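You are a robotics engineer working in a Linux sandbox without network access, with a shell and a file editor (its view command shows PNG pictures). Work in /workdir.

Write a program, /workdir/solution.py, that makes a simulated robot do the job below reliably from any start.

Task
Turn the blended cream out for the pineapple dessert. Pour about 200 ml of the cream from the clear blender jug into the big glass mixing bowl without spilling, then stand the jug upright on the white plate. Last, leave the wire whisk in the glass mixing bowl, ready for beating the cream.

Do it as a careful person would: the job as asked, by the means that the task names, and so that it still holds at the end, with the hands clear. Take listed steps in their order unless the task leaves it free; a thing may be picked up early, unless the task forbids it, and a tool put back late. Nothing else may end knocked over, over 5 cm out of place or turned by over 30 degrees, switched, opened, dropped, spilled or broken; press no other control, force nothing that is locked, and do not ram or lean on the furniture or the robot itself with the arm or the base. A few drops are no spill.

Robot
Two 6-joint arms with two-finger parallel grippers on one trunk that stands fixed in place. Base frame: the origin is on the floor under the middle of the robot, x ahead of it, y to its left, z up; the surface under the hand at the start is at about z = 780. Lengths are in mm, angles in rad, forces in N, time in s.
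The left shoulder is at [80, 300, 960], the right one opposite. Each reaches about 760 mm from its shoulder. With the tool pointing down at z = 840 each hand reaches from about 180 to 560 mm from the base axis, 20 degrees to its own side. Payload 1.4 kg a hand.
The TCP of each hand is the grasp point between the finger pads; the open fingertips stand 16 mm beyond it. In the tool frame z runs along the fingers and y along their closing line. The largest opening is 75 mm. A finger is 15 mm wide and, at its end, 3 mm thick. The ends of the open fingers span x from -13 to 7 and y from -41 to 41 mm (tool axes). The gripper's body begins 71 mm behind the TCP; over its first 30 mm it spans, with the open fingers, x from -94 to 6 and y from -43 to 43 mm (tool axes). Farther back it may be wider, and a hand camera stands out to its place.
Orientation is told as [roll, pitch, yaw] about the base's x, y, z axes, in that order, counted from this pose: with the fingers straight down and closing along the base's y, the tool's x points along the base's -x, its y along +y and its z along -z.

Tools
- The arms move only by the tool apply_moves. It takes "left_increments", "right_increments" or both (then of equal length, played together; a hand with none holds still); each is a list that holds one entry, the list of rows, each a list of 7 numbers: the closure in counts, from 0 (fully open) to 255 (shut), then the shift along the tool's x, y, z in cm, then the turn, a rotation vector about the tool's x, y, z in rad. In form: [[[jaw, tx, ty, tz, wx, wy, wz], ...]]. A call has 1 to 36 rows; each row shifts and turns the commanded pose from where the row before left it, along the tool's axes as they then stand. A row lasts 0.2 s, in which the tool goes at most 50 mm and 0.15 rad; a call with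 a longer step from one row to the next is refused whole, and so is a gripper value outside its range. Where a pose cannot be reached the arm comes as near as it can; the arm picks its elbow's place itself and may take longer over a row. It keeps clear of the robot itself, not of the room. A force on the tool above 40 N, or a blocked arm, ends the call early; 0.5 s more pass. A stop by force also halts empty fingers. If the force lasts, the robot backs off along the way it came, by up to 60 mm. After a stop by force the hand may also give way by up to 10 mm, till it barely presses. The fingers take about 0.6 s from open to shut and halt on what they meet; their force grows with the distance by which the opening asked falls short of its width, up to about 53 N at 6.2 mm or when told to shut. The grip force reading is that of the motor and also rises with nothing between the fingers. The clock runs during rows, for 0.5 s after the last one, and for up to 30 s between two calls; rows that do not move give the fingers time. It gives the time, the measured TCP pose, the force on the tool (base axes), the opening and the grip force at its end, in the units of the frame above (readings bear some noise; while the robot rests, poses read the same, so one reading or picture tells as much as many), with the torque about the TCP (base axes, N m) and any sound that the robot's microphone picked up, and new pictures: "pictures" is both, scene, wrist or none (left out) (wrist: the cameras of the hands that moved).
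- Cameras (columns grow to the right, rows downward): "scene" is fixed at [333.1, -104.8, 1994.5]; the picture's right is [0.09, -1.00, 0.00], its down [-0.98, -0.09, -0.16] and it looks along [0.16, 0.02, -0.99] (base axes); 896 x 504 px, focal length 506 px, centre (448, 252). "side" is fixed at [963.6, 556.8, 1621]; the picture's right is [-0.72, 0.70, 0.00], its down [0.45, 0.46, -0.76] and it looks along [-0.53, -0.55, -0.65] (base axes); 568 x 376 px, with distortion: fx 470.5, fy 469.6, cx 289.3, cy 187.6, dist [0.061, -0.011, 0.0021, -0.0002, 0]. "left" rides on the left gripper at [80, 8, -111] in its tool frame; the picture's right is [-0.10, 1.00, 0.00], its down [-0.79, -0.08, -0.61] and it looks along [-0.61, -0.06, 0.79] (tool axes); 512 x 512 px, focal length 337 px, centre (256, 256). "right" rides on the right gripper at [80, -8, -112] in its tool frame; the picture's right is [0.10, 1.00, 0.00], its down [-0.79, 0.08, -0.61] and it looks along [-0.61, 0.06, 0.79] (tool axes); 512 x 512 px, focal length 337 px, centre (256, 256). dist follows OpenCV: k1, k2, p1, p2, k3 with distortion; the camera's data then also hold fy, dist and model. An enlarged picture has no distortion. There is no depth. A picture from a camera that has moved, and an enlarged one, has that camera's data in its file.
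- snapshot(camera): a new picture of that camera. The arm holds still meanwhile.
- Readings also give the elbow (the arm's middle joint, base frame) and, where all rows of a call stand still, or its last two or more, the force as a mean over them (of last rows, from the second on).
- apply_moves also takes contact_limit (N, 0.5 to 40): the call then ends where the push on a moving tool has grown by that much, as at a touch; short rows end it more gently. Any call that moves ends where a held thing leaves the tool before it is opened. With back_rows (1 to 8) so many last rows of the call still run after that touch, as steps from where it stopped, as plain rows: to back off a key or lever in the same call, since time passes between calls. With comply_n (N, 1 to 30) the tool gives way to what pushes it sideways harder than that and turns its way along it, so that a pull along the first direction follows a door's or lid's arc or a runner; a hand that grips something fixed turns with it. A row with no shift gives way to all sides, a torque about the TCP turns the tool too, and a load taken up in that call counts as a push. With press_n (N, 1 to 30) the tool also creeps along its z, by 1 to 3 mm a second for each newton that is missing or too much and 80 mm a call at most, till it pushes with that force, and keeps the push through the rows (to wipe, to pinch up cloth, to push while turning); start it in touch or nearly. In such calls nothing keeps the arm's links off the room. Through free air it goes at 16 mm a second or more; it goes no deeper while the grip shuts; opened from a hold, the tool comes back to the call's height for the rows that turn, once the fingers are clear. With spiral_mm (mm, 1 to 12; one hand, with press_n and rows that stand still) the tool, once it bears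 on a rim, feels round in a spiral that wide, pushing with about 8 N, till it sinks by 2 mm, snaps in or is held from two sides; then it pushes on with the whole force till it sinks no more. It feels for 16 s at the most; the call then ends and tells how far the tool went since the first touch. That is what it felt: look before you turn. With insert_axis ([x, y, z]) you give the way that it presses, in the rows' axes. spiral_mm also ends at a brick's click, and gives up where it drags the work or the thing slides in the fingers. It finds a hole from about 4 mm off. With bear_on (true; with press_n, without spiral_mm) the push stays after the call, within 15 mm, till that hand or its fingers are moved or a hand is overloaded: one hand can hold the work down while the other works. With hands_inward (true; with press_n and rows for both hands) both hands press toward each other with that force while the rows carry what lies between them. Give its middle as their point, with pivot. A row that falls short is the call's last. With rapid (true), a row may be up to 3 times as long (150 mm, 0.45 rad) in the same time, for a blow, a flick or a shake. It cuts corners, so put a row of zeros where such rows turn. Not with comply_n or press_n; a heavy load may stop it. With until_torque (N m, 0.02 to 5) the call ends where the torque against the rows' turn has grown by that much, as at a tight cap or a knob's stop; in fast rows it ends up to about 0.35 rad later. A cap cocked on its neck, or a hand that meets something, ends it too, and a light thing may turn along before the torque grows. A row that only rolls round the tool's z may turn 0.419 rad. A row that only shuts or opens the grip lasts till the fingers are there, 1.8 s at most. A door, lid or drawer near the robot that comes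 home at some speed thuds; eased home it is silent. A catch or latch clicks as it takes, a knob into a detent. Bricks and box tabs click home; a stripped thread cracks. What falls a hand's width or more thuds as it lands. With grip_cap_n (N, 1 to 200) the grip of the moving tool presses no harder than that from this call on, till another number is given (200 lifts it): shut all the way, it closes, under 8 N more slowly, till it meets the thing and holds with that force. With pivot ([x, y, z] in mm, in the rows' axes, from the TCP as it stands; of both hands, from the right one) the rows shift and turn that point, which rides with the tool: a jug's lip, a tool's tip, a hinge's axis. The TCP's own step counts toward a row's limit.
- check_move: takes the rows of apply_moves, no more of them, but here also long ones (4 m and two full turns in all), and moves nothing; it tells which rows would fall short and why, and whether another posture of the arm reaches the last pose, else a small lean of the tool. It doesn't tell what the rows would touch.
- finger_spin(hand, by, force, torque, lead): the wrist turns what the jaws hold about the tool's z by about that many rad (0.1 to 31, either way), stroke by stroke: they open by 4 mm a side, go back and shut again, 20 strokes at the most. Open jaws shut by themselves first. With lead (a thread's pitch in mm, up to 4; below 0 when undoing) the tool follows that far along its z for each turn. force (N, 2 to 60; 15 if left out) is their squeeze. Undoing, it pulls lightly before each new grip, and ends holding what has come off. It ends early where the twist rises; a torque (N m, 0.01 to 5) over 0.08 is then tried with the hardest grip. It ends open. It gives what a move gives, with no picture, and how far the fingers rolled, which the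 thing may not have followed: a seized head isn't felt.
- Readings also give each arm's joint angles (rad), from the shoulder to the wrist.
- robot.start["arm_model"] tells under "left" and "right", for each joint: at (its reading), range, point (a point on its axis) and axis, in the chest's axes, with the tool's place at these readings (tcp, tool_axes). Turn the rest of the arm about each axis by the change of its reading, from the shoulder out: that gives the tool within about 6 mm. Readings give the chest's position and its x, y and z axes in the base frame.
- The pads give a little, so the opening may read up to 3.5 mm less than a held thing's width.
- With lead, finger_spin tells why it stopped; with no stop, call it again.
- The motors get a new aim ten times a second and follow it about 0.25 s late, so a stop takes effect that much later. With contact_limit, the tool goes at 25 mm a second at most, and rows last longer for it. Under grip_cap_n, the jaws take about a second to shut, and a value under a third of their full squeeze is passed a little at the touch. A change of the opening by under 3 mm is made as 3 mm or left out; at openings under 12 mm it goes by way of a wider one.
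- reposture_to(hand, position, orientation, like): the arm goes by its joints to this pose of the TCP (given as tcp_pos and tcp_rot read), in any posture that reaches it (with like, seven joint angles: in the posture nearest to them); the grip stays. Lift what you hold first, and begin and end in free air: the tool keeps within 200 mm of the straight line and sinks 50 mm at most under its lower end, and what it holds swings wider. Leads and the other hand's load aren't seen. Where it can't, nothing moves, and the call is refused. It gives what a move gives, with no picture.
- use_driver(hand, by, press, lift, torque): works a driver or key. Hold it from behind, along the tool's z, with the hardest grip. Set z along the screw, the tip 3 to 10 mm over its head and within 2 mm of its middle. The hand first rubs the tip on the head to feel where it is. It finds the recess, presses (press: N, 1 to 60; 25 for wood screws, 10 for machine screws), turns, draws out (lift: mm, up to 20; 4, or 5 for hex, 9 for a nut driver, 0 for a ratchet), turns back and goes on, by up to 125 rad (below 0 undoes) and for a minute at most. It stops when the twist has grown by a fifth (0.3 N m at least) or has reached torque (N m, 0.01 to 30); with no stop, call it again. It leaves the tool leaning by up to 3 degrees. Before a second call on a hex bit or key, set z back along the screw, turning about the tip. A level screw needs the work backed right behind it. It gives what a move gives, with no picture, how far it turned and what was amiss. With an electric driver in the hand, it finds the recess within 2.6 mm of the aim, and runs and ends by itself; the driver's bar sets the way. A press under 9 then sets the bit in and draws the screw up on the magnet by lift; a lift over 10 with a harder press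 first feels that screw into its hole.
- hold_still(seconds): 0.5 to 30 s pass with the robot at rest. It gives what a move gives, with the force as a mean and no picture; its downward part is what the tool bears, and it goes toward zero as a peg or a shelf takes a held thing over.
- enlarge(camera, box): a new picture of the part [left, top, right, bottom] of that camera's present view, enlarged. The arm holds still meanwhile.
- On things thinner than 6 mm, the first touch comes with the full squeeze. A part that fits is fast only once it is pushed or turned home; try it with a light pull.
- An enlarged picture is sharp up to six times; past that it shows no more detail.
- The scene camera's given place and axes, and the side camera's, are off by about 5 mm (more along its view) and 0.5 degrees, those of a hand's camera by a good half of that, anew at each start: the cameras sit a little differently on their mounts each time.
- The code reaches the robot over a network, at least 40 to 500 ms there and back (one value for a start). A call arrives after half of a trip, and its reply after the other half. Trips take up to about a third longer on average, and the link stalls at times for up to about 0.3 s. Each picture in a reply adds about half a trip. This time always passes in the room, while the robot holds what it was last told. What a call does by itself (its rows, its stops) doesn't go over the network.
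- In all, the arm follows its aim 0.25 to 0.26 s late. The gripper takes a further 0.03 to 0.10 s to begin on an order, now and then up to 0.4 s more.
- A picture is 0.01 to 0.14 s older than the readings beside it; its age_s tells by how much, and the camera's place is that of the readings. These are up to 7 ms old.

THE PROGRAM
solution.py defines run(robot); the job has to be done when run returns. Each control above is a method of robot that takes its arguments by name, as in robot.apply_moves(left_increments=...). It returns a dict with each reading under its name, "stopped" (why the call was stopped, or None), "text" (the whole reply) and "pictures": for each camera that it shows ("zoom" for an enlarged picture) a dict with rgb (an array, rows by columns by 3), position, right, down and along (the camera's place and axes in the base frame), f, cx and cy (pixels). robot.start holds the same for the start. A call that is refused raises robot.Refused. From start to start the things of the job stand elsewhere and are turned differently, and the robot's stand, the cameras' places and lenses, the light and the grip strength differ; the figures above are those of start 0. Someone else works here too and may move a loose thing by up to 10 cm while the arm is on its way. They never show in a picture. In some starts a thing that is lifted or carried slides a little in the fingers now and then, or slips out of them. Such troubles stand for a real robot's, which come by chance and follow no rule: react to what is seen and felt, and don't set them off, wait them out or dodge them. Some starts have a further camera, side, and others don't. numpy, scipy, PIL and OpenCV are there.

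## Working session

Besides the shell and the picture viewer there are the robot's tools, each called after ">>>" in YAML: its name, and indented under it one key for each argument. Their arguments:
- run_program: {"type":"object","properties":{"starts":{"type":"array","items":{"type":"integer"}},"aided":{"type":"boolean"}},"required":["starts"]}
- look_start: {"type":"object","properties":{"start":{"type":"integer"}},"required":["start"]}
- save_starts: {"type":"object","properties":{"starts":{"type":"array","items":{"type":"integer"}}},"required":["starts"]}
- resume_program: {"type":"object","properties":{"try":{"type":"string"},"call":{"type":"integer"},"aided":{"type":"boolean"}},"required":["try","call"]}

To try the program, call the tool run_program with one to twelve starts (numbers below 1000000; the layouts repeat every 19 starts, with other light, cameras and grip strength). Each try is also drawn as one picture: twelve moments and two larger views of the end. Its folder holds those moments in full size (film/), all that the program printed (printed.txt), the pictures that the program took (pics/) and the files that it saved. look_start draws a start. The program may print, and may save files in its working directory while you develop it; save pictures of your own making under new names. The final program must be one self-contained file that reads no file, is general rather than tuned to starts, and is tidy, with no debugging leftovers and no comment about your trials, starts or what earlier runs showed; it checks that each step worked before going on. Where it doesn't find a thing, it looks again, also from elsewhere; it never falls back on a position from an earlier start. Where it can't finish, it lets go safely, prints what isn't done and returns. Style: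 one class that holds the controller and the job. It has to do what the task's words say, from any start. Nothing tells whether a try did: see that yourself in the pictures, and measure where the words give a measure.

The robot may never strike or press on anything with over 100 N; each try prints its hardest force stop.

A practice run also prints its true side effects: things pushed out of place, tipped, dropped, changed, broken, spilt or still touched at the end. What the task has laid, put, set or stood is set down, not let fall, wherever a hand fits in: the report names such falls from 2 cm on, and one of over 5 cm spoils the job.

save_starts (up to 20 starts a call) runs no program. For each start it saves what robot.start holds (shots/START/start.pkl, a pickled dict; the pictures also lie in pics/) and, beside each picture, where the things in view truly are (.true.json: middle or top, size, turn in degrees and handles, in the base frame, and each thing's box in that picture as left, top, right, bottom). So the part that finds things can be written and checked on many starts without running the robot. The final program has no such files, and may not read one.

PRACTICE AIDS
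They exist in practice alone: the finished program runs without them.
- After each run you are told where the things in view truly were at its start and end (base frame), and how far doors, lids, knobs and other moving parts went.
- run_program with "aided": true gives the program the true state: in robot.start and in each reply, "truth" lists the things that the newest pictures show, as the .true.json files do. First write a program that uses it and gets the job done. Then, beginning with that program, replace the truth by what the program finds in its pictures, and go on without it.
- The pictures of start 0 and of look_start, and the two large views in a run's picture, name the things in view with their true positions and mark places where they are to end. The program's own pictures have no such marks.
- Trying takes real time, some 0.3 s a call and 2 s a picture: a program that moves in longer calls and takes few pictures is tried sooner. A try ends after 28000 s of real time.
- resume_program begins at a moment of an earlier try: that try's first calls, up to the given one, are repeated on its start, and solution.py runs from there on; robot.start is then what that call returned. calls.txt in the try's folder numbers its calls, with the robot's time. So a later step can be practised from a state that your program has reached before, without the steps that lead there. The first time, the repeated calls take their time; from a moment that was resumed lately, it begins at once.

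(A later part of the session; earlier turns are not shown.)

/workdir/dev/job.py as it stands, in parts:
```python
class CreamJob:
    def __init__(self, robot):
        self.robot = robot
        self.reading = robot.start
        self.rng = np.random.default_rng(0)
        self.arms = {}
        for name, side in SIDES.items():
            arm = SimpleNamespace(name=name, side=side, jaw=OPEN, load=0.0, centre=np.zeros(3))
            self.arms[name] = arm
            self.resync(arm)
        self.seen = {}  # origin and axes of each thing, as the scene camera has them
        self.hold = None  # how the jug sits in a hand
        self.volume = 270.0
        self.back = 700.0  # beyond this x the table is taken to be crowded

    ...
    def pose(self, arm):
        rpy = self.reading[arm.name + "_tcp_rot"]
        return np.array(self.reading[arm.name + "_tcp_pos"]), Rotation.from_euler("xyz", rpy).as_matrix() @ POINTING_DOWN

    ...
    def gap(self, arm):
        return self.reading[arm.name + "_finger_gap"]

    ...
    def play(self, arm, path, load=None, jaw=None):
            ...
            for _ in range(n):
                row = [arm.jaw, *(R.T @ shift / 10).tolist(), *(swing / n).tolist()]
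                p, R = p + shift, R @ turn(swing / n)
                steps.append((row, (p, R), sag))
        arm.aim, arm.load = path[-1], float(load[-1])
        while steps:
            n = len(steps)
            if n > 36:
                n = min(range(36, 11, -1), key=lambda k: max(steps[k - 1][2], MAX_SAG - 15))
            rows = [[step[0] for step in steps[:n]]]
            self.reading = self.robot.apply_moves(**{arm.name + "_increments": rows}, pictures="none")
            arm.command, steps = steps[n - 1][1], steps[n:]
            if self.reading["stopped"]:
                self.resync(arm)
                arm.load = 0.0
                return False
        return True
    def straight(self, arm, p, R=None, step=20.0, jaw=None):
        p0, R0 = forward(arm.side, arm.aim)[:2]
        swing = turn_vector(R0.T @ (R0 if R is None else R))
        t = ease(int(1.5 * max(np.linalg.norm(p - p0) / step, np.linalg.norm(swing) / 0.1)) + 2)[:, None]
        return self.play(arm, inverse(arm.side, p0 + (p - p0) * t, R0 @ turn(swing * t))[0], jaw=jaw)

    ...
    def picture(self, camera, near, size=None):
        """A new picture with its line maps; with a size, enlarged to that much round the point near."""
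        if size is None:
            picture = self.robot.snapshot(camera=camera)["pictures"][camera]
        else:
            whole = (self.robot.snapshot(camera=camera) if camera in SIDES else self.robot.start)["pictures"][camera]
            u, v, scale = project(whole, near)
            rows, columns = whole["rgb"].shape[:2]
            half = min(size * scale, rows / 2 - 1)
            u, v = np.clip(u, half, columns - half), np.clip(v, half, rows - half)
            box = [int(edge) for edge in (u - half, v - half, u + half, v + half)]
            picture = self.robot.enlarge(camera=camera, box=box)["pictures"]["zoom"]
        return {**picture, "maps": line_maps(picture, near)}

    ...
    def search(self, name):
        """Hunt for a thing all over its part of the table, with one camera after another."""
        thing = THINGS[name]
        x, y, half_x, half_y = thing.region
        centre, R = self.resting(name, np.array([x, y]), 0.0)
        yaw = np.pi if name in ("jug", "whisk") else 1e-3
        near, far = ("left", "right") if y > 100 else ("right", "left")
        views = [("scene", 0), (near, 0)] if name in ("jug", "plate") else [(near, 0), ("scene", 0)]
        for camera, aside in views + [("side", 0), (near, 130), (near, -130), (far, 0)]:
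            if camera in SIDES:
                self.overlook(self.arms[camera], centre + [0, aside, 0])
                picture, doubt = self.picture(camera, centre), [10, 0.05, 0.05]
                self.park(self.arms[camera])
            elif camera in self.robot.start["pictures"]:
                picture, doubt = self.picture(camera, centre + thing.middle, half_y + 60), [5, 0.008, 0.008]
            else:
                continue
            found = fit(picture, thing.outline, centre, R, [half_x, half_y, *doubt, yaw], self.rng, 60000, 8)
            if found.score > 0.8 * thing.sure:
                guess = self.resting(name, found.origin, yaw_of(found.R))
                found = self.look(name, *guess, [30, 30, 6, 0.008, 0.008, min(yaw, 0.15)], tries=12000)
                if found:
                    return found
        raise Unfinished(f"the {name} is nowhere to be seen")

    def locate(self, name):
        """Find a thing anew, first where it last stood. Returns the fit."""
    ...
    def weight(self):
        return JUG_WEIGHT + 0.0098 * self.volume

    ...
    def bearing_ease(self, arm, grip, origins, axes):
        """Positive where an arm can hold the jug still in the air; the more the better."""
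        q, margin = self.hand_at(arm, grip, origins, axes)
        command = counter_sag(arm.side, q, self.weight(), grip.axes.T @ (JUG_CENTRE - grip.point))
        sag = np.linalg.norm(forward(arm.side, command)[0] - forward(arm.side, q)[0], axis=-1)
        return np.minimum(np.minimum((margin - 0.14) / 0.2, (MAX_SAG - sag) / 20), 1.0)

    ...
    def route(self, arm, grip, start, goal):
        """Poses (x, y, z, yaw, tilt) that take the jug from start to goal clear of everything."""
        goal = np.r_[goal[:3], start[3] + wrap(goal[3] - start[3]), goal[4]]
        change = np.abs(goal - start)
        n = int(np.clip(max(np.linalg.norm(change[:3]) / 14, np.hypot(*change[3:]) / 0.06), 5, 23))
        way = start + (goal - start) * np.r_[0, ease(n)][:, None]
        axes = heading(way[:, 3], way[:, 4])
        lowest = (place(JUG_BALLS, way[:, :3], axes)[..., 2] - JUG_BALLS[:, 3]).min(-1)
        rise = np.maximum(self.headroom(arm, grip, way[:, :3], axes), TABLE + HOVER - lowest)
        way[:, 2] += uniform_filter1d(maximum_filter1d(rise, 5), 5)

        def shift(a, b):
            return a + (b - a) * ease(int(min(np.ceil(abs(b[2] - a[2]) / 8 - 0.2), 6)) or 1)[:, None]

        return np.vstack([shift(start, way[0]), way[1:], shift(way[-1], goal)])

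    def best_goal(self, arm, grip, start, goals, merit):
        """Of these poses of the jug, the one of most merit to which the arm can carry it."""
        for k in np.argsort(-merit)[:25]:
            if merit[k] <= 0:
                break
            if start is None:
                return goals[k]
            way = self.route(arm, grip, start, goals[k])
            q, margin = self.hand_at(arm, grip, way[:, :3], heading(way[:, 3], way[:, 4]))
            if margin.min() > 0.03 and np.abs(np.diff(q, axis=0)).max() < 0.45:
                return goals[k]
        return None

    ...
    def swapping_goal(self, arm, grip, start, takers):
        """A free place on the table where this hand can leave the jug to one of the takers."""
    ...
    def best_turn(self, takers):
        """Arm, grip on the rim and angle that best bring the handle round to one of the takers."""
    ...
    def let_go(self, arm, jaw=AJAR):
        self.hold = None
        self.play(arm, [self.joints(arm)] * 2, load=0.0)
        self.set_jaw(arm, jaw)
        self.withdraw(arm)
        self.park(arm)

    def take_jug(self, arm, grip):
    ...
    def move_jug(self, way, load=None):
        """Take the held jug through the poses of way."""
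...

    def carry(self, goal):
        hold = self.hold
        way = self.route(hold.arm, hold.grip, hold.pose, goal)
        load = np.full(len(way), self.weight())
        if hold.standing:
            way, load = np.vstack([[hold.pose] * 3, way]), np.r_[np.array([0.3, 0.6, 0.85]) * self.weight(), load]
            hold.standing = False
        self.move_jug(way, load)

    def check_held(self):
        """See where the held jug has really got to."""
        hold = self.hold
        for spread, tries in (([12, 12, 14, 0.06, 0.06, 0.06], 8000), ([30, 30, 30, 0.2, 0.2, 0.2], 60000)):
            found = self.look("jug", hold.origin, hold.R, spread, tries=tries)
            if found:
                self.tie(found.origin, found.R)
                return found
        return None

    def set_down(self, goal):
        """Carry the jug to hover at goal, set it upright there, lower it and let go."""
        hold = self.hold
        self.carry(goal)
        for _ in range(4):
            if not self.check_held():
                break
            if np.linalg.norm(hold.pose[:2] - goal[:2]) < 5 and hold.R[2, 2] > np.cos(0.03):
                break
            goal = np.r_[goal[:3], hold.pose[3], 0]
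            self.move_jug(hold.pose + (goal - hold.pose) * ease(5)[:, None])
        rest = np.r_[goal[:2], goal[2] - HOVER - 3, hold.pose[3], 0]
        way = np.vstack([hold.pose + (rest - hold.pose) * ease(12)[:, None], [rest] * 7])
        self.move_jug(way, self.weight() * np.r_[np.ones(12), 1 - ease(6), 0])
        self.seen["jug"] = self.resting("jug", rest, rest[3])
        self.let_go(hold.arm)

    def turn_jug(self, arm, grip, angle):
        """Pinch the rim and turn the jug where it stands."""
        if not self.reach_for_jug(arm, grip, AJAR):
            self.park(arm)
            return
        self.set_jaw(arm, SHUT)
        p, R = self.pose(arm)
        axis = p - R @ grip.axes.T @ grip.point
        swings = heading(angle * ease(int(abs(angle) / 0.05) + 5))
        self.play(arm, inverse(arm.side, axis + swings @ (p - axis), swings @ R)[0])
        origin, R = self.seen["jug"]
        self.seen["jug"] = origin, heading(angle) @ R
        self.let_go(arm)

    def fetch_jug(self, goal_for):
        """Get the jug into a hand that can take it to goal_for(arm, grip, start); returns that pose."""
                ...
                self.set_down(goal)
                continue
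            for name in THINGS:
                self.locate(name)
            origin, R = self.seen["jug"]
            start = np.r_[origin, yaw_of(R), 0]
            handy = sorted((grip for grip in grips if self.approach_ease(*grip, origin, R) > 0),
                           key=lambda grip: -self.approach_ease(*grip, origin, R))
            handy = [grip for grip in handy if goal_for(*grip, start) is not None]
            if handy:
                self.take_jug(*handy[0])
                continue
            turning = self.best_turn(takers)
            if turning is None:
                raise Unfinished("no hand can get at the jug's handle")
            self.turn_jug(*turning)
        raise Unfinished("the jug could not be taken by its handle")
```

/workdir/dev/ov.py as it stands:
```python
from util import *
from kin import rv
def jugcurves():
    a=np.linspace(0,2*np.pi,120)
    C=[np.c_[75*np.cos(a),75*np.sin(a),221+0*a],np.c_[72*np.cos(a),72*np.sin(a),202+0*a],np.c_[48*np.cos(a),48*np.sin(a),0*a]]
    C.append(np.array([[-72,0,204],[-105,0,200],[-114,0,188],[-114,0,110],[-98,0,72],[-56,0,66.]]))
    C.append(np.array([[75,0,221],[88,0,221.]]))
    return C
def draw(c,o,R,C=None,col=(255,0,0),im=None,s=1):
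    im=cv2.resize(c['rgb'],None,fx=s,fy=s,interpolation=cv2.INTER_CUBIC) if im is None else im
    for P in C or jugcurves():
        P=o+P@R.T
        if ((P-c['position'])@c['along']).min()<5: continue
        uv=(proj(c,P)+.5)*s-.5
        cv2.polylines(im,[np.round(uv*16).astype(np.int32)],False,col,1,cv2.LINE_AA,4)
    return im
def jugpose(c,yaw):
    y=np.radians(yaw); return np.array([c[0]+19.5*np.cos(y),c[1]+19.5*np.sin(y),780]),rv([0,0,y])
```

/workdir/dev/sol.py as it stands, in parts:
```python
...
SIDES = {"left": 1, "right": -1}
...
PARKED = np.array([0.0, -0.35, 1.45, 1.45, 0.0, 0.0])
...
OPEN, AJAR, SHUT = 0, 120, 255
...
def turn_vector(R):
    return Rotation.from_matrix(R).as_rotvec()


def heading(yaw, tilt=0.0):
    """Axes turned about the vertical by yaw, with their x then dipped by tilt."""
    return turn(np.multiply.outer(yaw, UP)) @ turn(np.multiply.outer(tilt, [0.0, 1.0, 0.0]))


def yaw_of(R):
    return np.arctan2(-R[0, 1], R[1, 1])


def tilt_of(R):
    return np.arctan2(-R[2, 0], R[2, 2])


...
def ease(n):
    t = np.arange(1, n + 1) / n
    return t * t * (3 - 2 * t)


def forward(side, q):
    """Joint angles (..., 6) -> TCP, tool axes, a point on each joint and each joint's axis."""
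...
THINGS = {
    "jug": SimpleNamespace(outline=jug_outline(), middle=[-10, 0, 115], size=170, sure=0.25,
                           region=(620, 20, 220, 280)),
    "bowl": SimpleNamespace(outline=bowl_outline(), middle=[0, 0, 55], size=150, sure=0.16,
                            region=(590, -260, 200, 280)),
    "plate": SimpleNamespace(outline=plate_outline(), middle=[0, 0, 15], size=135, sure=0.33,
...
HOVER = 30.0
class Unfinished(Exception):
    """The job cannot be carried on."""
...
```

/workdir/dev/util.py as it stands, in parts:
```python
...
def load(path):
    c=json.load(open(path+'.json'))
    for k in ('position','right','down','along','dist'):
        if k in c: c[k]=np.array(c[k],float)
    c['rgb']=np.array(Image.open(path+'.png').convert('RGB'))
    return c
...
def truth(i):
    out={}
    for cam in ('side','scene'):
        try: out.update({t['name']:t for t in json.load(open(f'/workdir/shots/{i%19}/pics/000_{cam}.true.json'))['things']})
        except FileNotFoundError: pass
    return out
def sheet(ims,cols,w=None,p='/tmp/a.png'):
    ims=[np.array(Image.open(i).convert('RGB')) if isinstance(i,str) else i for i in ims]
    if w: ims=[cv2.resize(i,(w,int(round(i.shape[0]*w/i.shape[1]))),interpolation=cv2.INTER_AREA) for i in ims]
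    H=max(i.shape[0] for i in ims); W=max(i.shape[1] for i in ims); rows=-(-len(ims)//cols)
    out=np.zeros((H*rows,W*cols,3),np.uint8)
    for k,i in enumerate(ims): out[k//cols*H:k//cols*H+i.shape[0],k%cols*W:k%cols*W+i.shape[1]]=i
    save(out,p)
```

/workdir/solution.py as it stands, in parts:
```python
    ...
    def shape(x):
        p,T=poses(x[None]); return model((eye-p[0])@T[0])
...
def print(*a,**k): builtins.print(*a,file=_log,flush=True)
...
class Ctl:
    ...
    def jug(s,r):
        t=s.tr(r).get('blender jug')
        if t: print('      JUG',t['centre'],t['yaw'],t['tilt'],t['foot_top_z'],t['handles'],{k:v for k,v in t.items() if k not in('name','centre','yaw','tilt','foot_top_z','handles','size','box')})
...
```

```bash
cd /workdir; cat dev/util.py dev/plan2.py dev/e17.py dev/mk.sh; ls runs
```

```text
import json, pickle, numpy as np, cv2
from PIL import Image
def load(path):
    c=json.load(open(path+'.json'))
    for k in ('position','right','down','along','dist'):
        if k in c: c[k]=np.array(c[k],float)
    c['rgb']=np.array(Image.open(path+'.png').convert('RGB'))
    return c
def proj(c,P):
    d=np.asarray(P,float)-c['position']
    z=d@c['along']; x=d@c['right']/z; y=d@c['down']/z
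    if 'dist' in c and c['dist'] is not None:
        k1,k2,p1,p2,k3=c['dist']; r2=x*x+y*y; g=1+k1*r2+k2*r2*r2+k3*r2**3
        x,y=x*g+2*p1*x*y+p2*(r2+2*x*x), y*g+p1*(r2+2*y*y)+2*p2*x*y
    return np.stack([c['cx']+c['f']*x-.5,c['cy']+c.get('fy',c['f'])*y-.5],-1)
def rectify(c,o,ex,ey,xr,yr,s=4,grid=10):
    xs=np.arange(xr[0],xr[1],1/s); ys=np.arange(yr[1],yr[0],-1/s)
    P=np.asarray(o)+xs[None,:,None]*np.asarray(ex)+ys[:,None,None]*np.asarray(ey)
    uv=proj(c,P).astype(np.float32)
    im=cv2.remap(c['rgb'],uv[...,0],uv[...,1],cv2.INTER_CUBIC)
    if grid:
        ov=im.copy()
        for x in range(int(np.ceil(xr[0]/grid))*grid,xr[1],grid):
            u=int((x-xr[0])*s); cv2.line(ov,(u,0),(u,im.shape[0]),(255,0,0) if x%50==0 else (0,255,255),1)
        for y in range(int(np.ceil(yr[0]/grid))*grid,yr[1],grid):
            v=int((yr[1]-y)*s); cv2.line(ov,(0,v),(im.shape[1],v),(255,0,0) if y%50==0 else (0,255,255),1)
        im=cv2.addWeighted(im,.75,ov,.25,0)
        for x in range(int(np.ceil(xr[0]/50))*50,xr[1],50): cv2.putText(im,str(x),(int((x-xr[0])*s),12),0,.45,(255,0,0),1)
        for y in range(int(np.ceil(yr[0]/50))*50,yr[1],50): cv2.putText(im,str(y),(0,int((yr[1]-y)*s)),0,.45,(255,0,0),1)
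    return im
def save(im,p='/tmp/a.png'): Image.fromarray(np.ascontiguousarray(im)).save(p)
def truth(i):
    out={}
    for cam in ('side','scene'):
        try: out.update({t['name']:t for t in json.load(open(f'/workdir/shots/{i%19}/pics/000_{cam}.true.json'))['things']})
        except FileNotFoundError: pass
    return out
def sheet(ims,cols,w=None,p='/tmp/a.png'):
    ims=[np.array(Image.open(i).convert('RGB')) if isinstance(i,str) else i for i in ims]
    if w: ims=[cv2.resize(i,(w,int(round(i.shape[0]*w/i.shape[1]))),interpolation=cv2.INTER_AREA) for i in ims]
    H=max(i.shape[0] for i in ims); W=max(i.shape[1] for i in ims); rows=-(-len(ims)//cols)
    out=np.zeros((H*rows,W*cols,3),np.uint8)
    for k,i in enumerate(ims): out[k//cols*H:k//cols*H+i.shape[0],k%cols*W:k%cols*W+i.shape[1]]=i
    save(out,p)
exec(open('sol.py').read()+open('job.py').read())
import pickle,sys,time
from t1 import truepose
np.set_printoptions(linewidth=200,suppress=True,precision=0)
def fmt(v): return None if v is None else '(%d,%d hd %d)'%(v[0],v[1],np.degrees(wrap(v[3]+np.pi)))
for i in map(int,sys.argv[1:]) if sys.argv[1:] else range(19):
    j=CreamJob(SimpleNamespace(start=pickle.load(open('../shots/0/start.pkl','rb'))))
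    for n in THINGS: j.seen[n]=truepose(i,n)
    o,R=j.seen['jug']; j.back=max(700,o[0]+50); start=np.r_[o,yaw_of(R),0]; t=time.time()
    grips={n[0].upper()+w:(a,g) for n,a in j.arms.items() for w,g in zip('+-',HANDLE_GRIPS)}
    pour={k:j.pouring_goal(*g) for k,g in grips.items()}; plate={k:j.plate_goal(*g) for k,g in grips.items()}
    s=f'{i} hd {np.degrees(wrap(start[3]+np.pi)):.0f} '
    for _ in range(3):
        o,R=j.seen['jug']; start=np.r_[o,yaw_of(R),0]
        handy={k:round(float(j.approach_ease(*g,o,R)),2) for k,g in grips.items() if pour[k] is not None}
        ok=[k for k in handy if handy[k]>0 and j.pouring_goal(*grips[k],start) is not None]
        if ok: s+=str({k:handy[k] for k in ok}); break
        b=j.best_turn([grips[m] for m in pour if pour[m] is not None])
        if b is None: s+='NO TURN'; break
        s+=f'turn {b[0].name} {np.degrees(b[2]):.0f} e{j.approach_ease(b[0],b[1],o,R):.1f} '; j.seen['jug']=o,heading(b[2])@R
    for k in ok:
        v=j.pouring_goal(*grips[k],start); w=j.route(*grips[k],start,v); s+=f' pour {np.degrees(v[3]):.0f} n{len(w)} up{w[:,2].max():.0f}'
        s+=f' ->'+str(fmt(j.swapping_goal(*grips[k],v,[grips[m] for m in plate if plate[m] is not None])))
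    print(s,round(time.time()-t,1))
def run(robot):
    c=Job(robot); h='right'; o,Rj,yaw=truejug(c)
    c.park('left'); c.park(h)
    o1,R1=c.see(o,Rj)
    c.grasp(h,1,o,Rj)
    o2,R2=c.see(o1,R1); off=o1-o; o=o2-off; c.tie(h,o,R2)
    c.cur=np.array([*o,D(yaw),0]); Wt=8.5
    def lag(q): return np.linalg.norm(fk(-1,q+c.sag(h,q,Wt))[0]-fk(-1,q)[0])
    def rep(t): c.rep(h,t); print('   lag',np.round(np.linalg.norm(c.cmd[h][0]-c.pose(h)[0])))
    SAFE=[560,-10,820,-105,0]; HI_=[580,-10,820,-45,0]
    def relift():
        c.aim[h]=c.q(h); a,B=c.held(h); c.cur=np.array([*a,np.arctan2(-B[0,1],B[1,1]),0])
        Q=[c.aim[h]]*4+c.path(h,[*a[:2],820,np.degrees(c.cur[3]),0],5)+c.path(h,SAFE,16)
        ok=c.play(h,Q,W=np.r_[2,4,6,8,np.full(21,Wt)]); rep('relift'); return ok
    relift()
    Q=c.path(h,HI_,12); print('planned lag',lag(Q[-1]))
    ok=c.play(h,Q+[Q[-1]]*10+c.path(h,SAFE,12)); rep('T1 mid-call rest')
    if not ok and not relift(): return
    Q=c.path(h,[580,-10,835,-45,0],12)+c.path(h,HI_,1)
    ok=c.play(h,Q); rep('T2 moving last row down')
    if ok:
        ok=c.play(h,c.path(h,[580,-10,835,-45,0],1)); rep('T3 one row up')
    if ok:
        ok=c.play(h,c.path(h,[580,-10,832,-45,0],1)); rep('T4 one short row')
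    if ok:
        ok=c.play(h,[c.aim[h]]*3); rep('T5 still rows')
    if ok: c.play(h,c.path(h,SAFE,14))
    elif not relift(): return
    for x in (560,600,630):
        for y in (-90,-80,-70,-60,-50,-40):
            v=np.array([x,-10,820,D(y),0]); q,m=ik(-1,v[:3]+jugR(v[3])@c.G[0],jugR(v[3])@c.G[1])
            if m<.05: continue
            ok=c.play(h,c.path(h,[x,-10,820,y,0],8)); rep(f'{x} {y} {lag(c.aim[h]):.0f}')
            if not ok: break
        if ok: c.play(h,c.path(h,SAFE,14))
        elif not relift(): return
#!/bin/bash
cd /workdir/dev; (sed '/^if __name__/,$d' kin.py; cat geo.py see.py base2.py base3.py "$@") > ../solution.py
002_start1
004_start1
005_start3
006_start3
007_start3
007_start5
008_start16
009_start16
010_start16
011_start16
012_start16
013_start16
014_start3
015_start5
016_start5
017_start5
018_start5
019_start5
020_start5
021_start0
021_start1
021_start10
021_start11
021_start2
021_start3
021_start4
021_start5
021_start6
021_start7
021_start8
021_start9
022_start5
023_start5
```

View /workdir/start0/pics/000_scene.png

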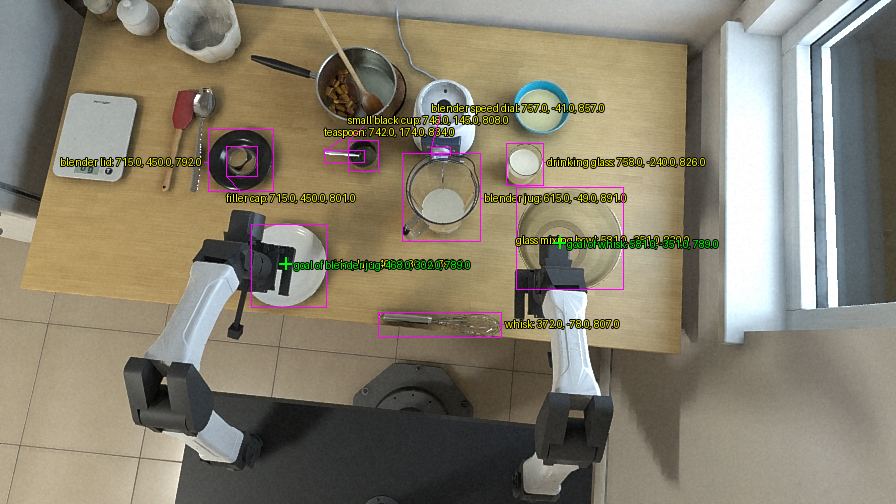

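View /workdir/start0/pics/000_side.png

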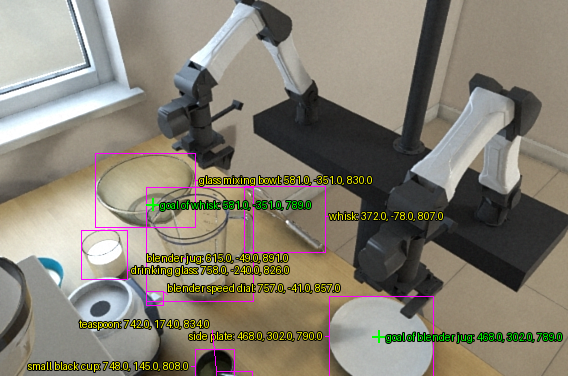

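```bash
cd /workdir/dev; cat t1.py; cat base3.py | head -80; sed -n 1,12p ../runs/023_start5/calls.txt | cut -c1-200; ls ../runs/023_start5
```

```text
from util import *; from see import *; import see,glob,time,sys
from ov import jugpose
np.set_printoptions(linewidth=200,suppress=True,precision=2)
def show(c,o,R,M,s=1,im=None,col=(255,0,0)):
    im=cv2.resize(c['rgb'],None,fx=s,fy=s,interpolation=cv2.INTER_CUBIC) if im is None else im
    u,v,_=outline(c,M,o[None],R[None])
    for a,b in zip(u[0],v[0]):
        if abs(a)<3000 and abs(b)<3000: cv2.circle(im,(int(((a+.5)*s-.5)*16),int(((b+.5)*s-.5)*16)),16,col,-1,cv2.LINE_AA,4)
    return im
def truepose(i,name,T=None):
    t=(T or truth(i))[dict(jug='blender jug',bowl='glass mixing bowl',plate='side plate',whisk='whisk')[name]]
    if name=='jug': return jugpose(t['centre'],t['yaw'])
    if name=='whisk': return np.array([*t['centre'][:2],799.7]),rv([0,0,np.radians(t['yaw'])])@rv([0,-.073,0])
    return np.array([*t['centre'][:2],780.]),np.eye(3)
MOD=dict(jug=JUG,bowl=BOWL,plate=PLATE,whisk=WHISK)
if __name__=='__main__':
  rng=np.random.default_rng(0); L=[]
  for k,name in ((9,'bowl'),(10,'plate'),(11,'whisk')):
   for i in range(12):
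    o,R=truepose(i,name)
    c=load(f'../runs/021_start{i}/pics/{k:03d}_zoom'); F=features(c,o)
    r=fit(c,F,MOD[name],o+[8,-8,0],R,[20,20,6,.008,.008,.2 if name=='whisk' else 1e-3],rng)
    print(name,i,np.round(r.o-o),np.round(np.degrees(Rot.from_matrix(r.R@R.T).as_rotvec()),1),r.all)
    if i in (0,1,4,7,10): L.append(show(c,r.o,r.R,MOD[name])[:,148:748])
  sheet(L,5,360)
RNG=np.random.default_rng(0)
def arr(pic):
    pic=dict(pic)
    for k in ('position','right','down','along'): pic[k]=np.array(pic[k],float)
    return pic
PIV=np.array([-60,0,180.])
class Job(Ctl):
    def see(s,o,R,spread=(20,20,20,.012,.012,.1),tries=8000,tag=''):
        r=s.zoom('scene',o+R@[-10,0,115],175); pic=arr(r['pictures']['zoom'])
        f=fit(pic,features(pic,o+200*R[:,2]),jug_model,o,R,spread,RNG,tries=tries,keep=3,pivot=PIV)
        print('   see',tag,np.round(f.o),'yaw %.1f tilt %.1f side %.1f'%(np.degrees(np.arctan2(-f.R[0,1],f.R[1,1])),np.degrees(np.arctan2(-f.R[2,0],f.R[2,2])),np.degrees(np.arcsin(f.R[2,1]))),np.array(f.all))
        return f.o,f.R
    def wrist(s,h,o,R,spread):
        pic=arr(s.snap(h)['pictures'][h])
        f=fit(pic,features(pic,o+200*UP),jug_model,o,R,spread,RNG,tries=12000,keep=3,pivot=PIV)
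        print('   wrist',np.round(R.T@(f.o+f.R@[-111,0,140]-o-R@[-111,0,140])),np.round(np.degrees(lg(R.T@f.R)),1),np.array(f.all))
        return f.o,f.R
    def trim(s,h,g=.7): s.bias[h]=np.clip(s.bias[h]+g*(s.aim[h]-s.q(h)),-.04,.04)
    def grasp(s,h,ch,o,Rj,hh=140,pitch=5):
        G=gripT(ch,h=hh,pitch=pitch)
        def at(d,z=0): R=Rj@G[1]; return o+Rj@G[0]-d*R[:,2]+z*UP,R
        s.swing(h,HIGH,speed=.13,jaw=120); s.swing(h,s.IK(h,*at(120,220)),speed=.13); s.line(h,*at(120),step=40); s.rep(h,'far')
        o,Rj=s.wrist(h,o+12*UP,Rj,[20,20,20,.08,.08,.08]); s.line(h,*at(80)); s.rep(h,'near'); s.trim(h)
        o,Rj=s.wrist(h,o,Rj,[6,6,6,.02,.02,.02]); s.line(h,*at(50)); s.rep(h,'close'); s.trim(h)
        s.line(h,*at(0),step=10); s.rep(h,'at'); s.wrist(h,o,Rj,[5,5,5,.02,.02,.02])
        s.grip(h,255,8); s.rep(h,'grip'); o,Rj=s.wrist(h,o,Rj,[5,5,5,.03,.03,.05])
        p,R=s.pose(h); print('   G',np.round(Rj.T@(p-o)),np.round(np.degrees(lg(Rj.T@R@G[1].T)),1))
        s.aim[h]=s.q(h); s.bias[h]*=0
    def tie(s,h,o,Rj):
        p,R=s.pose(h); s.G=(Rj.T@(p-o),Rj.T@R); s.com[h]=R.T@(o+Rj@[-8,0,85]-p)
    def held(s,h):
        p,R=s.pose(h); Rj=R@s.G[1].T; return p-Rj@s.G[0],Rj
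    def hand(s,h,v): Rj=jugR(v[3],v[4]); return s.IK(h,v[:3]+Rj@s.G[0],Rj@s.G[1])
    def path(s,h,v,n):
        v=np.array([*v[:3],D(v[3]),D(v[4])]); Q=[s.hand(h,s.cur+(v-s.cur)*t) for t in ease(n)]; s.cur=v; return Q
    def park(s,h):
        s.line(h,s.pose(h)[0]+[-40,0,70],jaw=120,step=45); s.swing(h,PARK,speed=.13)
def truejug(c,r=None):
    j=c.tr(r)['blender jug']; Rj=jugR(D(j['yaw'])); return np.array([*j['centre'][:2],780])+Rj@[19.5,0,0],Rj,j['yaw']
1 1.4 s apply_moves
2 3.9 s apply_moves
3 5.4 s apply_moves
4 8.0 s apply_moves
5 8.4 s enlarge
6 13.5 s apply_moves
7 17.4 s apply_moves
8 20.2 s apply_moves
9 20.6 s snapshot
10 24.1 s apply_moves
11 24.5 s snapshot
12 27.6 s apply_moves
calls.txt
film
film.png
log.txt
pics
printed.txt
solution.py
```

```bash
cd /workdir/dev; python - <<'E'
s=open('job.py').read()
s=s.replace('''        self.reading = robot.start
''','''        self.reading = robot.start
        self.cameras = robot.start["pictures"]
''')
s=s.replace('''            whole = (self.robot.snapshot(camera=camera) if camera in SIDES else self.robot.start)["pictures"][camera]
''','''            whole = (self.robot.snapshot(camera=camera)["pictures"] if camera in SIDES else self.cameras)[camera]
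''')
s=s.replace('elif camera in self.robot.start["pictures"]:','elif camera in self.cameras:')
s=s.replace('''                n = min(range(36, 11, -1), key''','''                n = min(range(36, 3, -1), key''')
# route with a cap on rows
s=s.replace('''np.hypot(*change[3:]) / 0.06), 5, 23))''','''np.hypot(*change[3:]) / 0.06), 5, 21))''')
a=s.index('    def carry(self, goal):'); b=s.index('    def check_held')
s=s[:a]+'''    def carry(self, goal, land=False):
        """Take the held jug to goal; with land, let what is under it take its weight there."""
        hold = self.hold
        way = self.route(hold.arm, hold.grip, hold.pose, goal)
        shares = np.ones(len(way))
        if hold.standing:
            way, shares = np.vstack([[hold.pose] * 3, way]), np.r_[0.3, 0.6, 0.85, shares]
        if land:
            way, shares = np.vstack([way, [way[-1]] * 6]), np.r_[shares, 1 - ease(5), 0]
        hold.standing = land
        self.move_jug(way, shares * self.weight())

'''+s[b:]
a=s.index('    def set_down(self, goal):'); b=s.index('    def turn_jug')
s=s[:a]+'''    def set_down(self, goal):
        """Stand the jug under the pose goal and let go; where the arm can hover there, line it up first."""
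        hold = self.hold
        if self.bearing_ease(hold.arm, hold.grip, goal[:3], heading(goal[3])) > -0.2:
            self.carry(goal)
            for _ in range(4):
                if not self.check_held() or (np.linalg.norm(hold.pose[:2] - goal[:2]) < 4 and hold.R[2, 2] > np.cos(0.03)):
                    break
                goal = np.r_[goal[:3], hold.pose[3], 0]
                self.move_jug(hold.pose + (goal - hold.pose) * ease(5)[:, None])
            rest = np.r_[goal[:2], goal[2] - HOVER - 3, hold.pose[3], 0]
            way = np.vstack([hold.pose + (rest - hold.pose) * ease(12)[:, None], [rest] * 7])
            self.move_jug(way, self.weight() * np.r_[np.ones(12), 1 - ease(6), 0])
        else:
            rest = goal - [0, 0, HOVER, 0, 0]
            self.carry(rest, land=True)
        self.seen["jug"] = np.r_[rest[:2], goal[2] - HOVER], heading(rest[3])
        self.let_go(hold.arm)

'''+s[b:]
s=s.replace('''            handy = [grip for grip in handy if goal_for(*grip, start) is not None]
            if handy:
                self.take_jug(*handy[0])
                continue
            turning = self.best_turn(takers)
            if turning is None:
                raise Unfinished("no hand can get at the jug's handle")
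            self.turn_jug(*turning)
''','''            grip = next((grip for grip in handy if goal_for(*grip, start) is not None), None) \\
                or next((grip for grip in handy if self.swapping_goal(*grip, start, takers) is not None), None)
            if grip:
                self.take_jug(*grip)
                continue
            turning = self.best_turn(takers)
            if turning is None:
                raise Unfinished("no hand can get at the jug's handle")
            self.turn_jug(*turning)
''')
s=s.rstrip('\n')+'''

    # ------------------------------------------------------------ the job

    def survey(self):
        """Take the hands out of the view and find the jug."""
        for arm in self.arms.values():
            self.straight(arm, arm.command[0] + [-40, 0, 70], step=45, jaw=AJAR)
            self.play(arm, arm.aim + (PARKED - arm.aim) * ease(12)[:, None])
        self.back = max(self.back, self.locate("jug").origin[0] + 50)
'''
open('job.py','w').write(s)
E
cat > dbg.py <<'E'


# ======== development logging ========
import pickle, time, traceback, os
np.set_printoptions(linewidth=200, suppress=True, precision=1)
LOG = open('log.txt', 'w')
def log(*a):
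    print(*a, file=LOG); LOG.flush()
class Counted:
    def __init__(s, robot, n=0): s.r = robot; s.n = n; s.start = robot.start; s.Refused = robot.Refused; s.last = robot.start; s.truth = {}; s.note(robot.start)
    def note(s, r):
        t = r.get('truth')
        if t:
            for x in (t['things'] if isinstance(t, dict) else t): s.truth[x['name']] = x
    def __getattr__(s, k):
        f = getattr(s.r, k)
        def g(**kw):
            s.n += 1; r = f(**kw); s.last = r; s.note(r)
            if r.get('stopped'): log('  !! call', s.n, 'stopped:', r['stopped'])
            for line in r.get('text', '').split('\n'):
                if 'sound' in line.lower() or 'hear' in line.lower() or 'short' in line.lower(): log('  ~~ call', s.n, line[:200])
            return r
        return g
NAMES = dict(jug='blender jug', bowl='glass mixing bowl', plate='side plate', whisk='whisk')
def fp(o, R): return '(%.0f %.0f %.0f y%.1f t%.1f s%.1f)' % (*o, np.degrees(yaw_of(R)), np.degrees(tilt_of(R)), np.degrees(np.arcsin(R[2, 1])))
def show(a):
    if isinstance(a, SimpleNamespace):
        if hasattr(a, 'side'): return a.name
        if hasattr(a, 'score'): return fp(a.origin, a.R) + ' %.3f' % a.score
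        if hasattr(a, 'point'):
            return next((f'{n}{k}' for n in ('HANDLE_GRIPS', 'RIM_GRIPS', 'WHISK_GRIPS') for k, g in enumerate(globals().get(n, [])) if g is a), 'grip')
    if isinstance(a, np.ndarray):
        if a.shape == (5,): return '[%.0f %.0f %.0f y%.1f t%.1f]' % (*a[:3], *np.degrees(a[3:]))
        if a.size > 6: return '<%s>' % 'x'.join(map(str, a.shape))
        return str(np.round(a, 2).tolist())
    if isinstance(a, (tuple, list)): return '(' + ', '.join(map(show, a)) + ')'
    if isinstance(a, float): return '%.2f' % a
    if callable(a): return a.__name__
    return str(a)[:60]
DEPTH = [0]
def traced(name):
    f = getattr(CreamJob, name, None)
    if f is None: return
    def g(self, *a, **k):
        log('  ' * DEPTH[0] + f'[{self.robot.n}|{self.robot.last.get("time", 0):.0f}s] {name}', *map(show, a))
        DEPTH[0] += 1
        try: r = f(self, *a, **k)
        finally: DEPTH[0] -= 1
        if r is not None: log('  ' * DEPTH[0] + f'  {name} ->', show(r))
        return r
    g.__name__ = name
    setattr(CreamJob, name, g)
for _n in TRACE if 'TRACE' in globals() else ('search take_jug turn_jug set_down let_go carry fetch_jug reach_for pour pour_cream measure_cream take_whisk lay_whisk place_jug place_whisk recover give_up').split(): traced(_n)
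_fit = fit
FITS = []
def fit(picture, outline, origin, R, spread, rng, tries=6000, keep=3):
    r = _fit(picture, outline, origin, R, spread, rng, tries, keep)
    name = next((n for n, t in THINGS.items() if t.outline is outline), '?')
    cam = 'wrist' if picture['position'][2] < 1500 and picture['position'][0] < 800 and picture['rgb'].shape[0] == picture['rgb'].shape[1] else 'fixed'
    d = R.T @ (r.origin - origin)
    log('  ' * DEPTH[0] + f'[{JOB[0].robot.n}] fit {name} f{picture["f"]:.0f}', show(r), 'd', np.round(d), np.round(np.degrees(turn_vector(R.T @ r.R)), 1))
    FITS.append((JOB[0].robot.n, name, origin, R, spread, r.origin, r.R, r.score)); pickle.dump(FITS, open('fits.pkl', 'wb'))
    return r
_play = CreamJob.play
def play(self, arm, path, load=None, jaw=None):
    ok = _play(self, arm, path, load, jaw)
    if VERBOSE or not ok or arm.load:
        p, R = self.pose(arm); a, B = forward(arm.side, arm.aim)[:2]
        log('  ' * DEPTH[0] + f'[{self.robot.n}] {arm.name} at', np.round(p), 'err', np.round(p - a), np.round(np.degrees(turn_vector(R @ B.T)), 1), 'lag %.0f' % np.linalg.norm(p - arm.command[0]), 'gap', self.gap(arm), 'F', self.reading[arm.name + '_contact_force'])
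    return ok
CreamJob.play = play
JOB = [None]; VERBOSE = False
def checkpoint(job, tag):
    d = {k: v for k, v in job.__dict__.items() if k not in ('robot',)}
    pickle.dump(d, open(f'ck_{tag}.pkl', 'wb')); log('CHECKPOINT', tag, 'call', job.robot.n)
def restore(robot, path):
    job = CreamJob.__new__(CreamJob); job.__dict__.update(pickle.load(open(path, 'rb'))); job.robot = Counted(robot); JOB[0] = job
    return job
def begin(robot):
    JOB[0] = CreamJob(Counted(robot)); return JOB[0]
def guarded(f):
    def run(robot):
        try: f(robot)
        except Exception: log(traceback.format_exc()); print('EXC')
    return run
E
cat > mk.sh <<'E'
#!/bin/bash
cd /workdir/dev; cat sol.py job.py dbg.py "$@" > ../solution.py; python -c "import ast;ast.parse(open('/workdir/solution.py').read())"
E
cat > f1.py <<'E'
@guarded
def run(robot):
    global VERBOSE; VERBOSE=True
    j=begin(robot); j.survey()
    goal=j.fetch_jug(j.pouring_goal); arm=j.hold.arm
    checkpoint(j,'held')
    j.robot.snapshot(camera=arm.name); j.robot.enlarge(camera=arm.name,box=[0,200,312,512])
    j.carry(goal); j.check_held(); j.robot.snapshot(camera=arm.name)
    checkpoint(j,'over')
E
./mk.sh f1.py; python plan2.py 2 0
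```

```text
2 hd -171 NO TURN 0.4
0 hd 142 {'R+': 1.0} pour -45 n25 up899 ->(500,-100 hd 80) 0.4
```

>>> run_program:
  starts: [5]
  aided: true

```text
start 5: the program ran to its end; ended at 14 s after 6 calls; force stops 0; side effects: none; picture: runs/024_start5/film.png
truly, at the start (base frame, mm): blender jug middle [638.0, 4.0, 891.0], turned -79.0 degrees; glass mixing bowl middle [583.0, -256.0, 830.0], turned 177.0 degrees; side plate middle [457.0, 320.0, 790.0], turned -130.0 degrees; whisk middle [410.0, -30.0, 807.0], turned -90.0 degrees; teaspoon middle [742.0, 224.0, 834.0], turned -75.0 degrees; small black cup middle [748.0, 195.0, 808.0], turned -90.0 degrees; filler cap middle [715.0, 500.0, 801.0], turned -70.0 degrees; drinking glass middle [758.0, -190.0, 826.0], turned -90.0 degrees; blender lid middle [715.0, 500.0, 792.0], turned -70.0 degrees
truly, at the end (base frame, mm): blender jug middle [638.0, 4.0, 891.0], turned -79.0 degrees; glass mixing bowl middle [583.0, -256.0, 830.0], turned 177.0 degrees; side plate middle [457.0, 320.0, 790.0], turned -130.0 degrees; whisk middle [410.0, -30.0, 807.0], turned -90.0 degrees
EXC
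```

```bash
cd /workdir; cat runs/024_start5/log.txt
```

```text
[1] left at [362. 303. 950.] err [ 2.  0. -6.] [0.1 1.  0. ] lag 6 gap 40.0 F [1.1, 0.1, -2.7]
[2] left at [ 281.  300. 1147.] err [ 3.  0. -2.] [0.2 0.4 0.2] lag 3 gap 40.0 F [0.8, 0.1, -0.5]
[3] right at [ 357. -299.  949.] err [-1. -0. -5.] [-0.  1.  0.] lag 5 gap 40.0 F [-1.1, 0.6, -3.6]
[4] right at [ 281. -298. 1144.] err [ 3.  2. -4.] [-0.1  0.8  0.2] lag 5 gap 40.0 F [0.1, -0.4, -2.8]
[4|10s] search jug
  [5] fit jug f806 (634 -18 780 y-80.5 t-0.2 s-0.4) 0.382 d [ 14. -38.  -0.] [ -0.5   0.2 -80.5]
  [6] fit jug f1624 (634 -18 781 y-80.4 t-0.3 s-0.2) 0.443 d [0. 1. 1.] [-0.2 -0.3  0. ]
  search -> (634 -18 781 y-80.4 t-0.3 s-0.2) 0.443
[6|0s] fetch_jug pouring_goal
Traceback (most recent call last):
  File "solution.py", line 926, in run
    try: f(robot)
         ~^^^^^^^
  File "solution.py", line 933, in run
    goal=j.fetch_jug(j.pouring_goal); arm=j.hold.arm
  File "solution.py", line 890, in g
    try: r = f(self, *a, **k)
             ~^^^^^^^^^^^^^^^
  File "solution.py", line 810, in fetch_jug
    takers = [grip for grip in grips if goal_for(*grip) is not None]
                                        ~~~~~~~~^^^^^^^
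  File "solution.py", line 627, in pouring_goal
    goals = self.over_bowl(yaws, tilt)
  File "solution.py", line 621, in over_bowl
    lip = self.seen["bowl"][0] - 25 * heading(yaw)[..., 0] + height[..., None] * UP
          ~~~~~~~~~^^^^^^^^
KeyError: 'bowl'
```

```bash
cd /workdir/dev; python - <<'E'
s=open('job.py').read()
s=s.replace('''                return goal
            takers = [grip''','''                return goal
            if not hold:
                for name in THINGS:
                    self.locate(name)
            takers = [grip''')
s=s.replace('''                continue
            for name in THINGS:
                self.locate(name)
            origin, R = self.seen["jug"]''','''                continue
            origin, R = self.seen["jug"]''')
open('job.py','w').write(s)
s=open('dbg.py').read()
s=s.replace("s.n += 1; r = f(**kw); s.last = r; s.note(r)","s.n += 1; r = f(**kw); s.last = r if 'time' in r else s.last; s.note(r)")
open('dbg.py','w').write(s)
E
./mk.sh f1.py
```

```text
(no output)
```

>>> run_program:
  starts: [5]
  aided: true

```text
start 5: the program ran to its end; ended at 68 s after 32 calls; force stops 0; side effects: jug tipped; jug is still touched; picture: runs/025_start5/film.png
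truly, at the start (base frame, mm): blender jug middle [638.0, 4.0, 891.0], turned -79.0 degrees; glass mixing bowl middle [583.0, -256.0, 830.0], turned 177.0 degrees; side plate middle [457.0, 320.0, 790.0], turned -130.0 degrees; whisk middle [410.0, -30.0, 807.0], turned -90.0 degrees; teaspoon middle [742.0, 224.0, 834.0], turned -75.0 degrees; small black cup middle [748.0, 195.0, 808.0], turned -90.0 degrees; filler cap middle [715.0, 500.0, 801.0], turned -70.0 degrees; drinking glass middle [758.0, -190.0, 826.0], turned -90.0 degrees; blender lid middle [715.0, 500.0, 792.0], turned -70.0 degrees
truly, at the end (base frame, mm): blender jug middle [428.0, -140.0, 995.0], turned -34.0 degrees; glass mixing bowl middle [583.0, -256.0, 830.0], turned 177.0 degrees; side plate middle [457.0, 320.0, 790.0], turned -130.0 degrees; whisk middle [410.0, -30.0, 807.0], turned -90.0 degrees; blender speed dial middle [757.0, 9.0, 857.0], turned to 0.0 degrees (shut 0.0, open 135.0); drinking glass middle [758.0, -190.0, 826.0], turned -90.0 degrees
truly, parts that move: blender speed dial turns from 0 (shut) to 135 (open) degrees: 0 at the start, 0 to 0 on the way, 0 at the end; pulse button slides from 0 (shut) to 3 (open) mm: -0 at the start, -0 to -0 on the way, -0 at the end; jug safety pin slides from 0 (shut) to 5 (open) mm: -0 at the start, -0 to -0 on the way, -0 at the end
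```

```bash
cd /workdir; cat runs/025_start5/log.txt
```

```text
[1] left at [362. 303. 950.] err [ 2.  0. -6.] [0.1 1.  0. ] lag 6 gap 40.0 F [1.1, 0.1, -2.7]
[2] left at [ 281.  300. 1147.] err [ 3.  0. -2.] [0.2 0.4 0.2] lag 3 gap 40.0 F [0.8, 0.1, -0.5]
[3] right at [ 357. -299.  949.] err [-1. -0. -5.] [-0.  1.  0.] lag 5 gap 40.0 F [-1.1, 0.6, -3.6]
[4] right at [ 281. -298. 1144.] err [ 3.  2. -4.] [-0.1  0.8  0.2] lag 5 gap 40.0 F [0.1, -0.4, -2.8]
[4|10s] search jug
  [5] fit jug f806 (634 -18 780 y-80.5 t-0.2 s-0.4) 0.382 d [ 14. -38.  -0.] [ -0.5   0.2 -80.5]
  [6] fit jug f1624 (635 -18 780 y-80.4 t-0.4 s-0.1) 0.442 d [0. 1. 0.] [-0.1 -0.4  0.1]
  search -> (635 -18 780 y-80.4 t-0.4 s-0.1) 0.442
[6|10s] fetch_jug pouring_goal
  [7] fit jug f1624 (634 -17 781 y-80.4 t-0.1 s-0.3) 0.441 d [-1. -1.  1.] [-0.3 -0.1 -0.1]
  [7|10s] search bowl
    [8] right at [ 285. -284. 1140.] err [ 0. -1. -1.] [ 0.1 -0.  -0.4] lag 1 gap 75.0 F [-1.1, -2.3, -3.0]
    [10] right at [ 280. -299. 1146.] err [ 2.  1. -3.] [-0.1  0.5  0.2] lag 4 gap 40.0 F [0.6, 1.3, 1.0]
    [10] fit bowl f337 (566 -261 801 y-0.0 t0.3 s-1.2) 0.314 d [-24.  -1.  21.] [-1.2  0.3 -0. ]
    [11] fit bowl f2073 (569 -247 792 y-0.0 t0.1 s-0.0) 0.256 d [ 3. 14. 12.] [-0.   0.1 -0. ]
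    search -> (569 -247 792 y-0.0 t0.1 s-0.0) 0.256
  [11|20s] search plate
    [12] fit plate f854 (453 323 788 y0.0 t-0.0 s-0.0) 0.715 d [-87.  43.   8.] [-0. -0.  0.]
    [13] fit plate f1979 (453 323 790 y0.0 t-0.3 s0.0) 0.707 d [-1.  1. 10.] [ 0.  -0.3  0. ]
    search -> (453 323 790 y0.0 t-0.3 s0.0) 0.707
  [13|20s] search whisk
    [14] right at [ 252. -166. 1131.] err [ 0. -1.  1.] [ 0.2 -0.3 -0.3] lag 2 gap 75.0 F [-2.2, -1.6, -3.7]
    [16] right at [ 280. -298. 1146.] err [ 2.  2. -2.] [-0.   0.6  0.2] lag 4 gap 40.0 F [1.2, 1.5, -0.8]
    [16] fit whisk f337 (433 -9 783 y-86.7 t-4.6 s2.5) 0.438 d [-28.  11. -15.] [ -4.7  -2.2 -86.6]
    [17] fit whisk f1544 (402 -30 789 y-89.5 t-4.2 s-0.2) 0.393 d [ 18. -32. -12.] [-0.4 -0.  -2.7]
    search -> (402 -30 789 y-89.5 t-4.2 s-0.2) 0.393
  [17|32s] take_jug right HANDLE_GRIPS0
    [18] right at [ 542.   77. 1125.] err [-2. -3.  0.] [-0.5  0.5 -0.1] lag 4 gap 40.0 F [-3.7, -3.9, -1.9]
    [19] fit jug f1624 (635 -18 780 y-80.3 t-0.2 s-0.0) 0.398 d [ 1.  1. -0.] [-0.  -0.2  0.2]
    [20] right at [ 543.   81. 1005.] err [-0.  0. 11.] [ 0.3 -0.2 -0.2] lag 11 gap 40.0 F [-0.5, 0.3, 2.4]
    [21] fit jug f337 (640 -15 788 y-79.3 t-0.1 s1.0) 0.257 d [-0.  7. -2.] [ 1.  -0.1  1.1]
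    [22] right at [564.  85. 967.] err [-4.  1.  4.] [0.1 0.2 0. ] lag 5 gap 40.0 F [-4.3, -3.0, 2.5]
    [23] fit jug f337 (644 -15 789 y-79.9 t0.2 s1.4) 0.230 d [0. 4. 2.] [ 0.4  0.4 -0.6]
    [24] right at [592.  88. 952.] err [-0. -0.  2.] [ 0.3 -0.1  0.2] lag 5 gap 40.0 F [-3.4, -1.6, 2.3]
    [25] right at [634.  98. 940.] err [1. 3. 3.] [ 0.7 -0.8 -0.1] lag 8 gap 40.0 F [-7.6, -5.3, 0.8]
    [26] right at [637.  93. 941.] err [ 4. -3.  4.] [-1.6 -1.1 -0.2] lag 11 gap 15.1 F [-2.5, -1.2, 1.9]
    [27] fit jug f1624 (636 -24 776 y-81.3 t-0.4 s-0.7) 0.384 d [ 7.  2. -4.] [-0.7 -0.4 -0.9]
  fetch_jug -> [360 -100 899 y-35.0 t57.3]
CHECKPOINT held call 27
[29|55s] carry [360 -100 899 y-35.0 t57.3]
  [30] right at [ 427. -120. 1096.] err [ 2.  2. 10.] [-0.4 -2.2 -0. ] lag 36 gap 15.0 F [-1.5, 0.2, -5.4]
[31] fit jug f1566 (354 -94 911 y-35.5 t59.3 s0.8) 0.322 d [-15.   2.  -1.] [0.9 2.  0.4]
CHECKPOINT over call 32
```

```bash
cd /workdir/dev; ls ../runs/025_start5/pics | grep png | tr '\n' ' '; python -c "
from util import *
import glob
f=sorted(glob.glob('../runs/025_start5/pics/*.png'))
sheet([cv2.resize(np.array(Image.open(x).convert('RGB')),(512,512)) if 0 else x for x in f[-6:]],3,520)"
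```

```text
000_left.png 000_right.png 000_scene.png 000_side.png 006_zoom.png 007_zoom.png 009_zoom.png 011_right.png 014_zoom.png 015_zoom.png 016_zoom.png 019_right.png 022_zoom.png 025_zoom.png 027_right.png 030_right.png 035_zoom.png 036_right.png 037_zoom.png 041_zoom.png 042_right.png 
```

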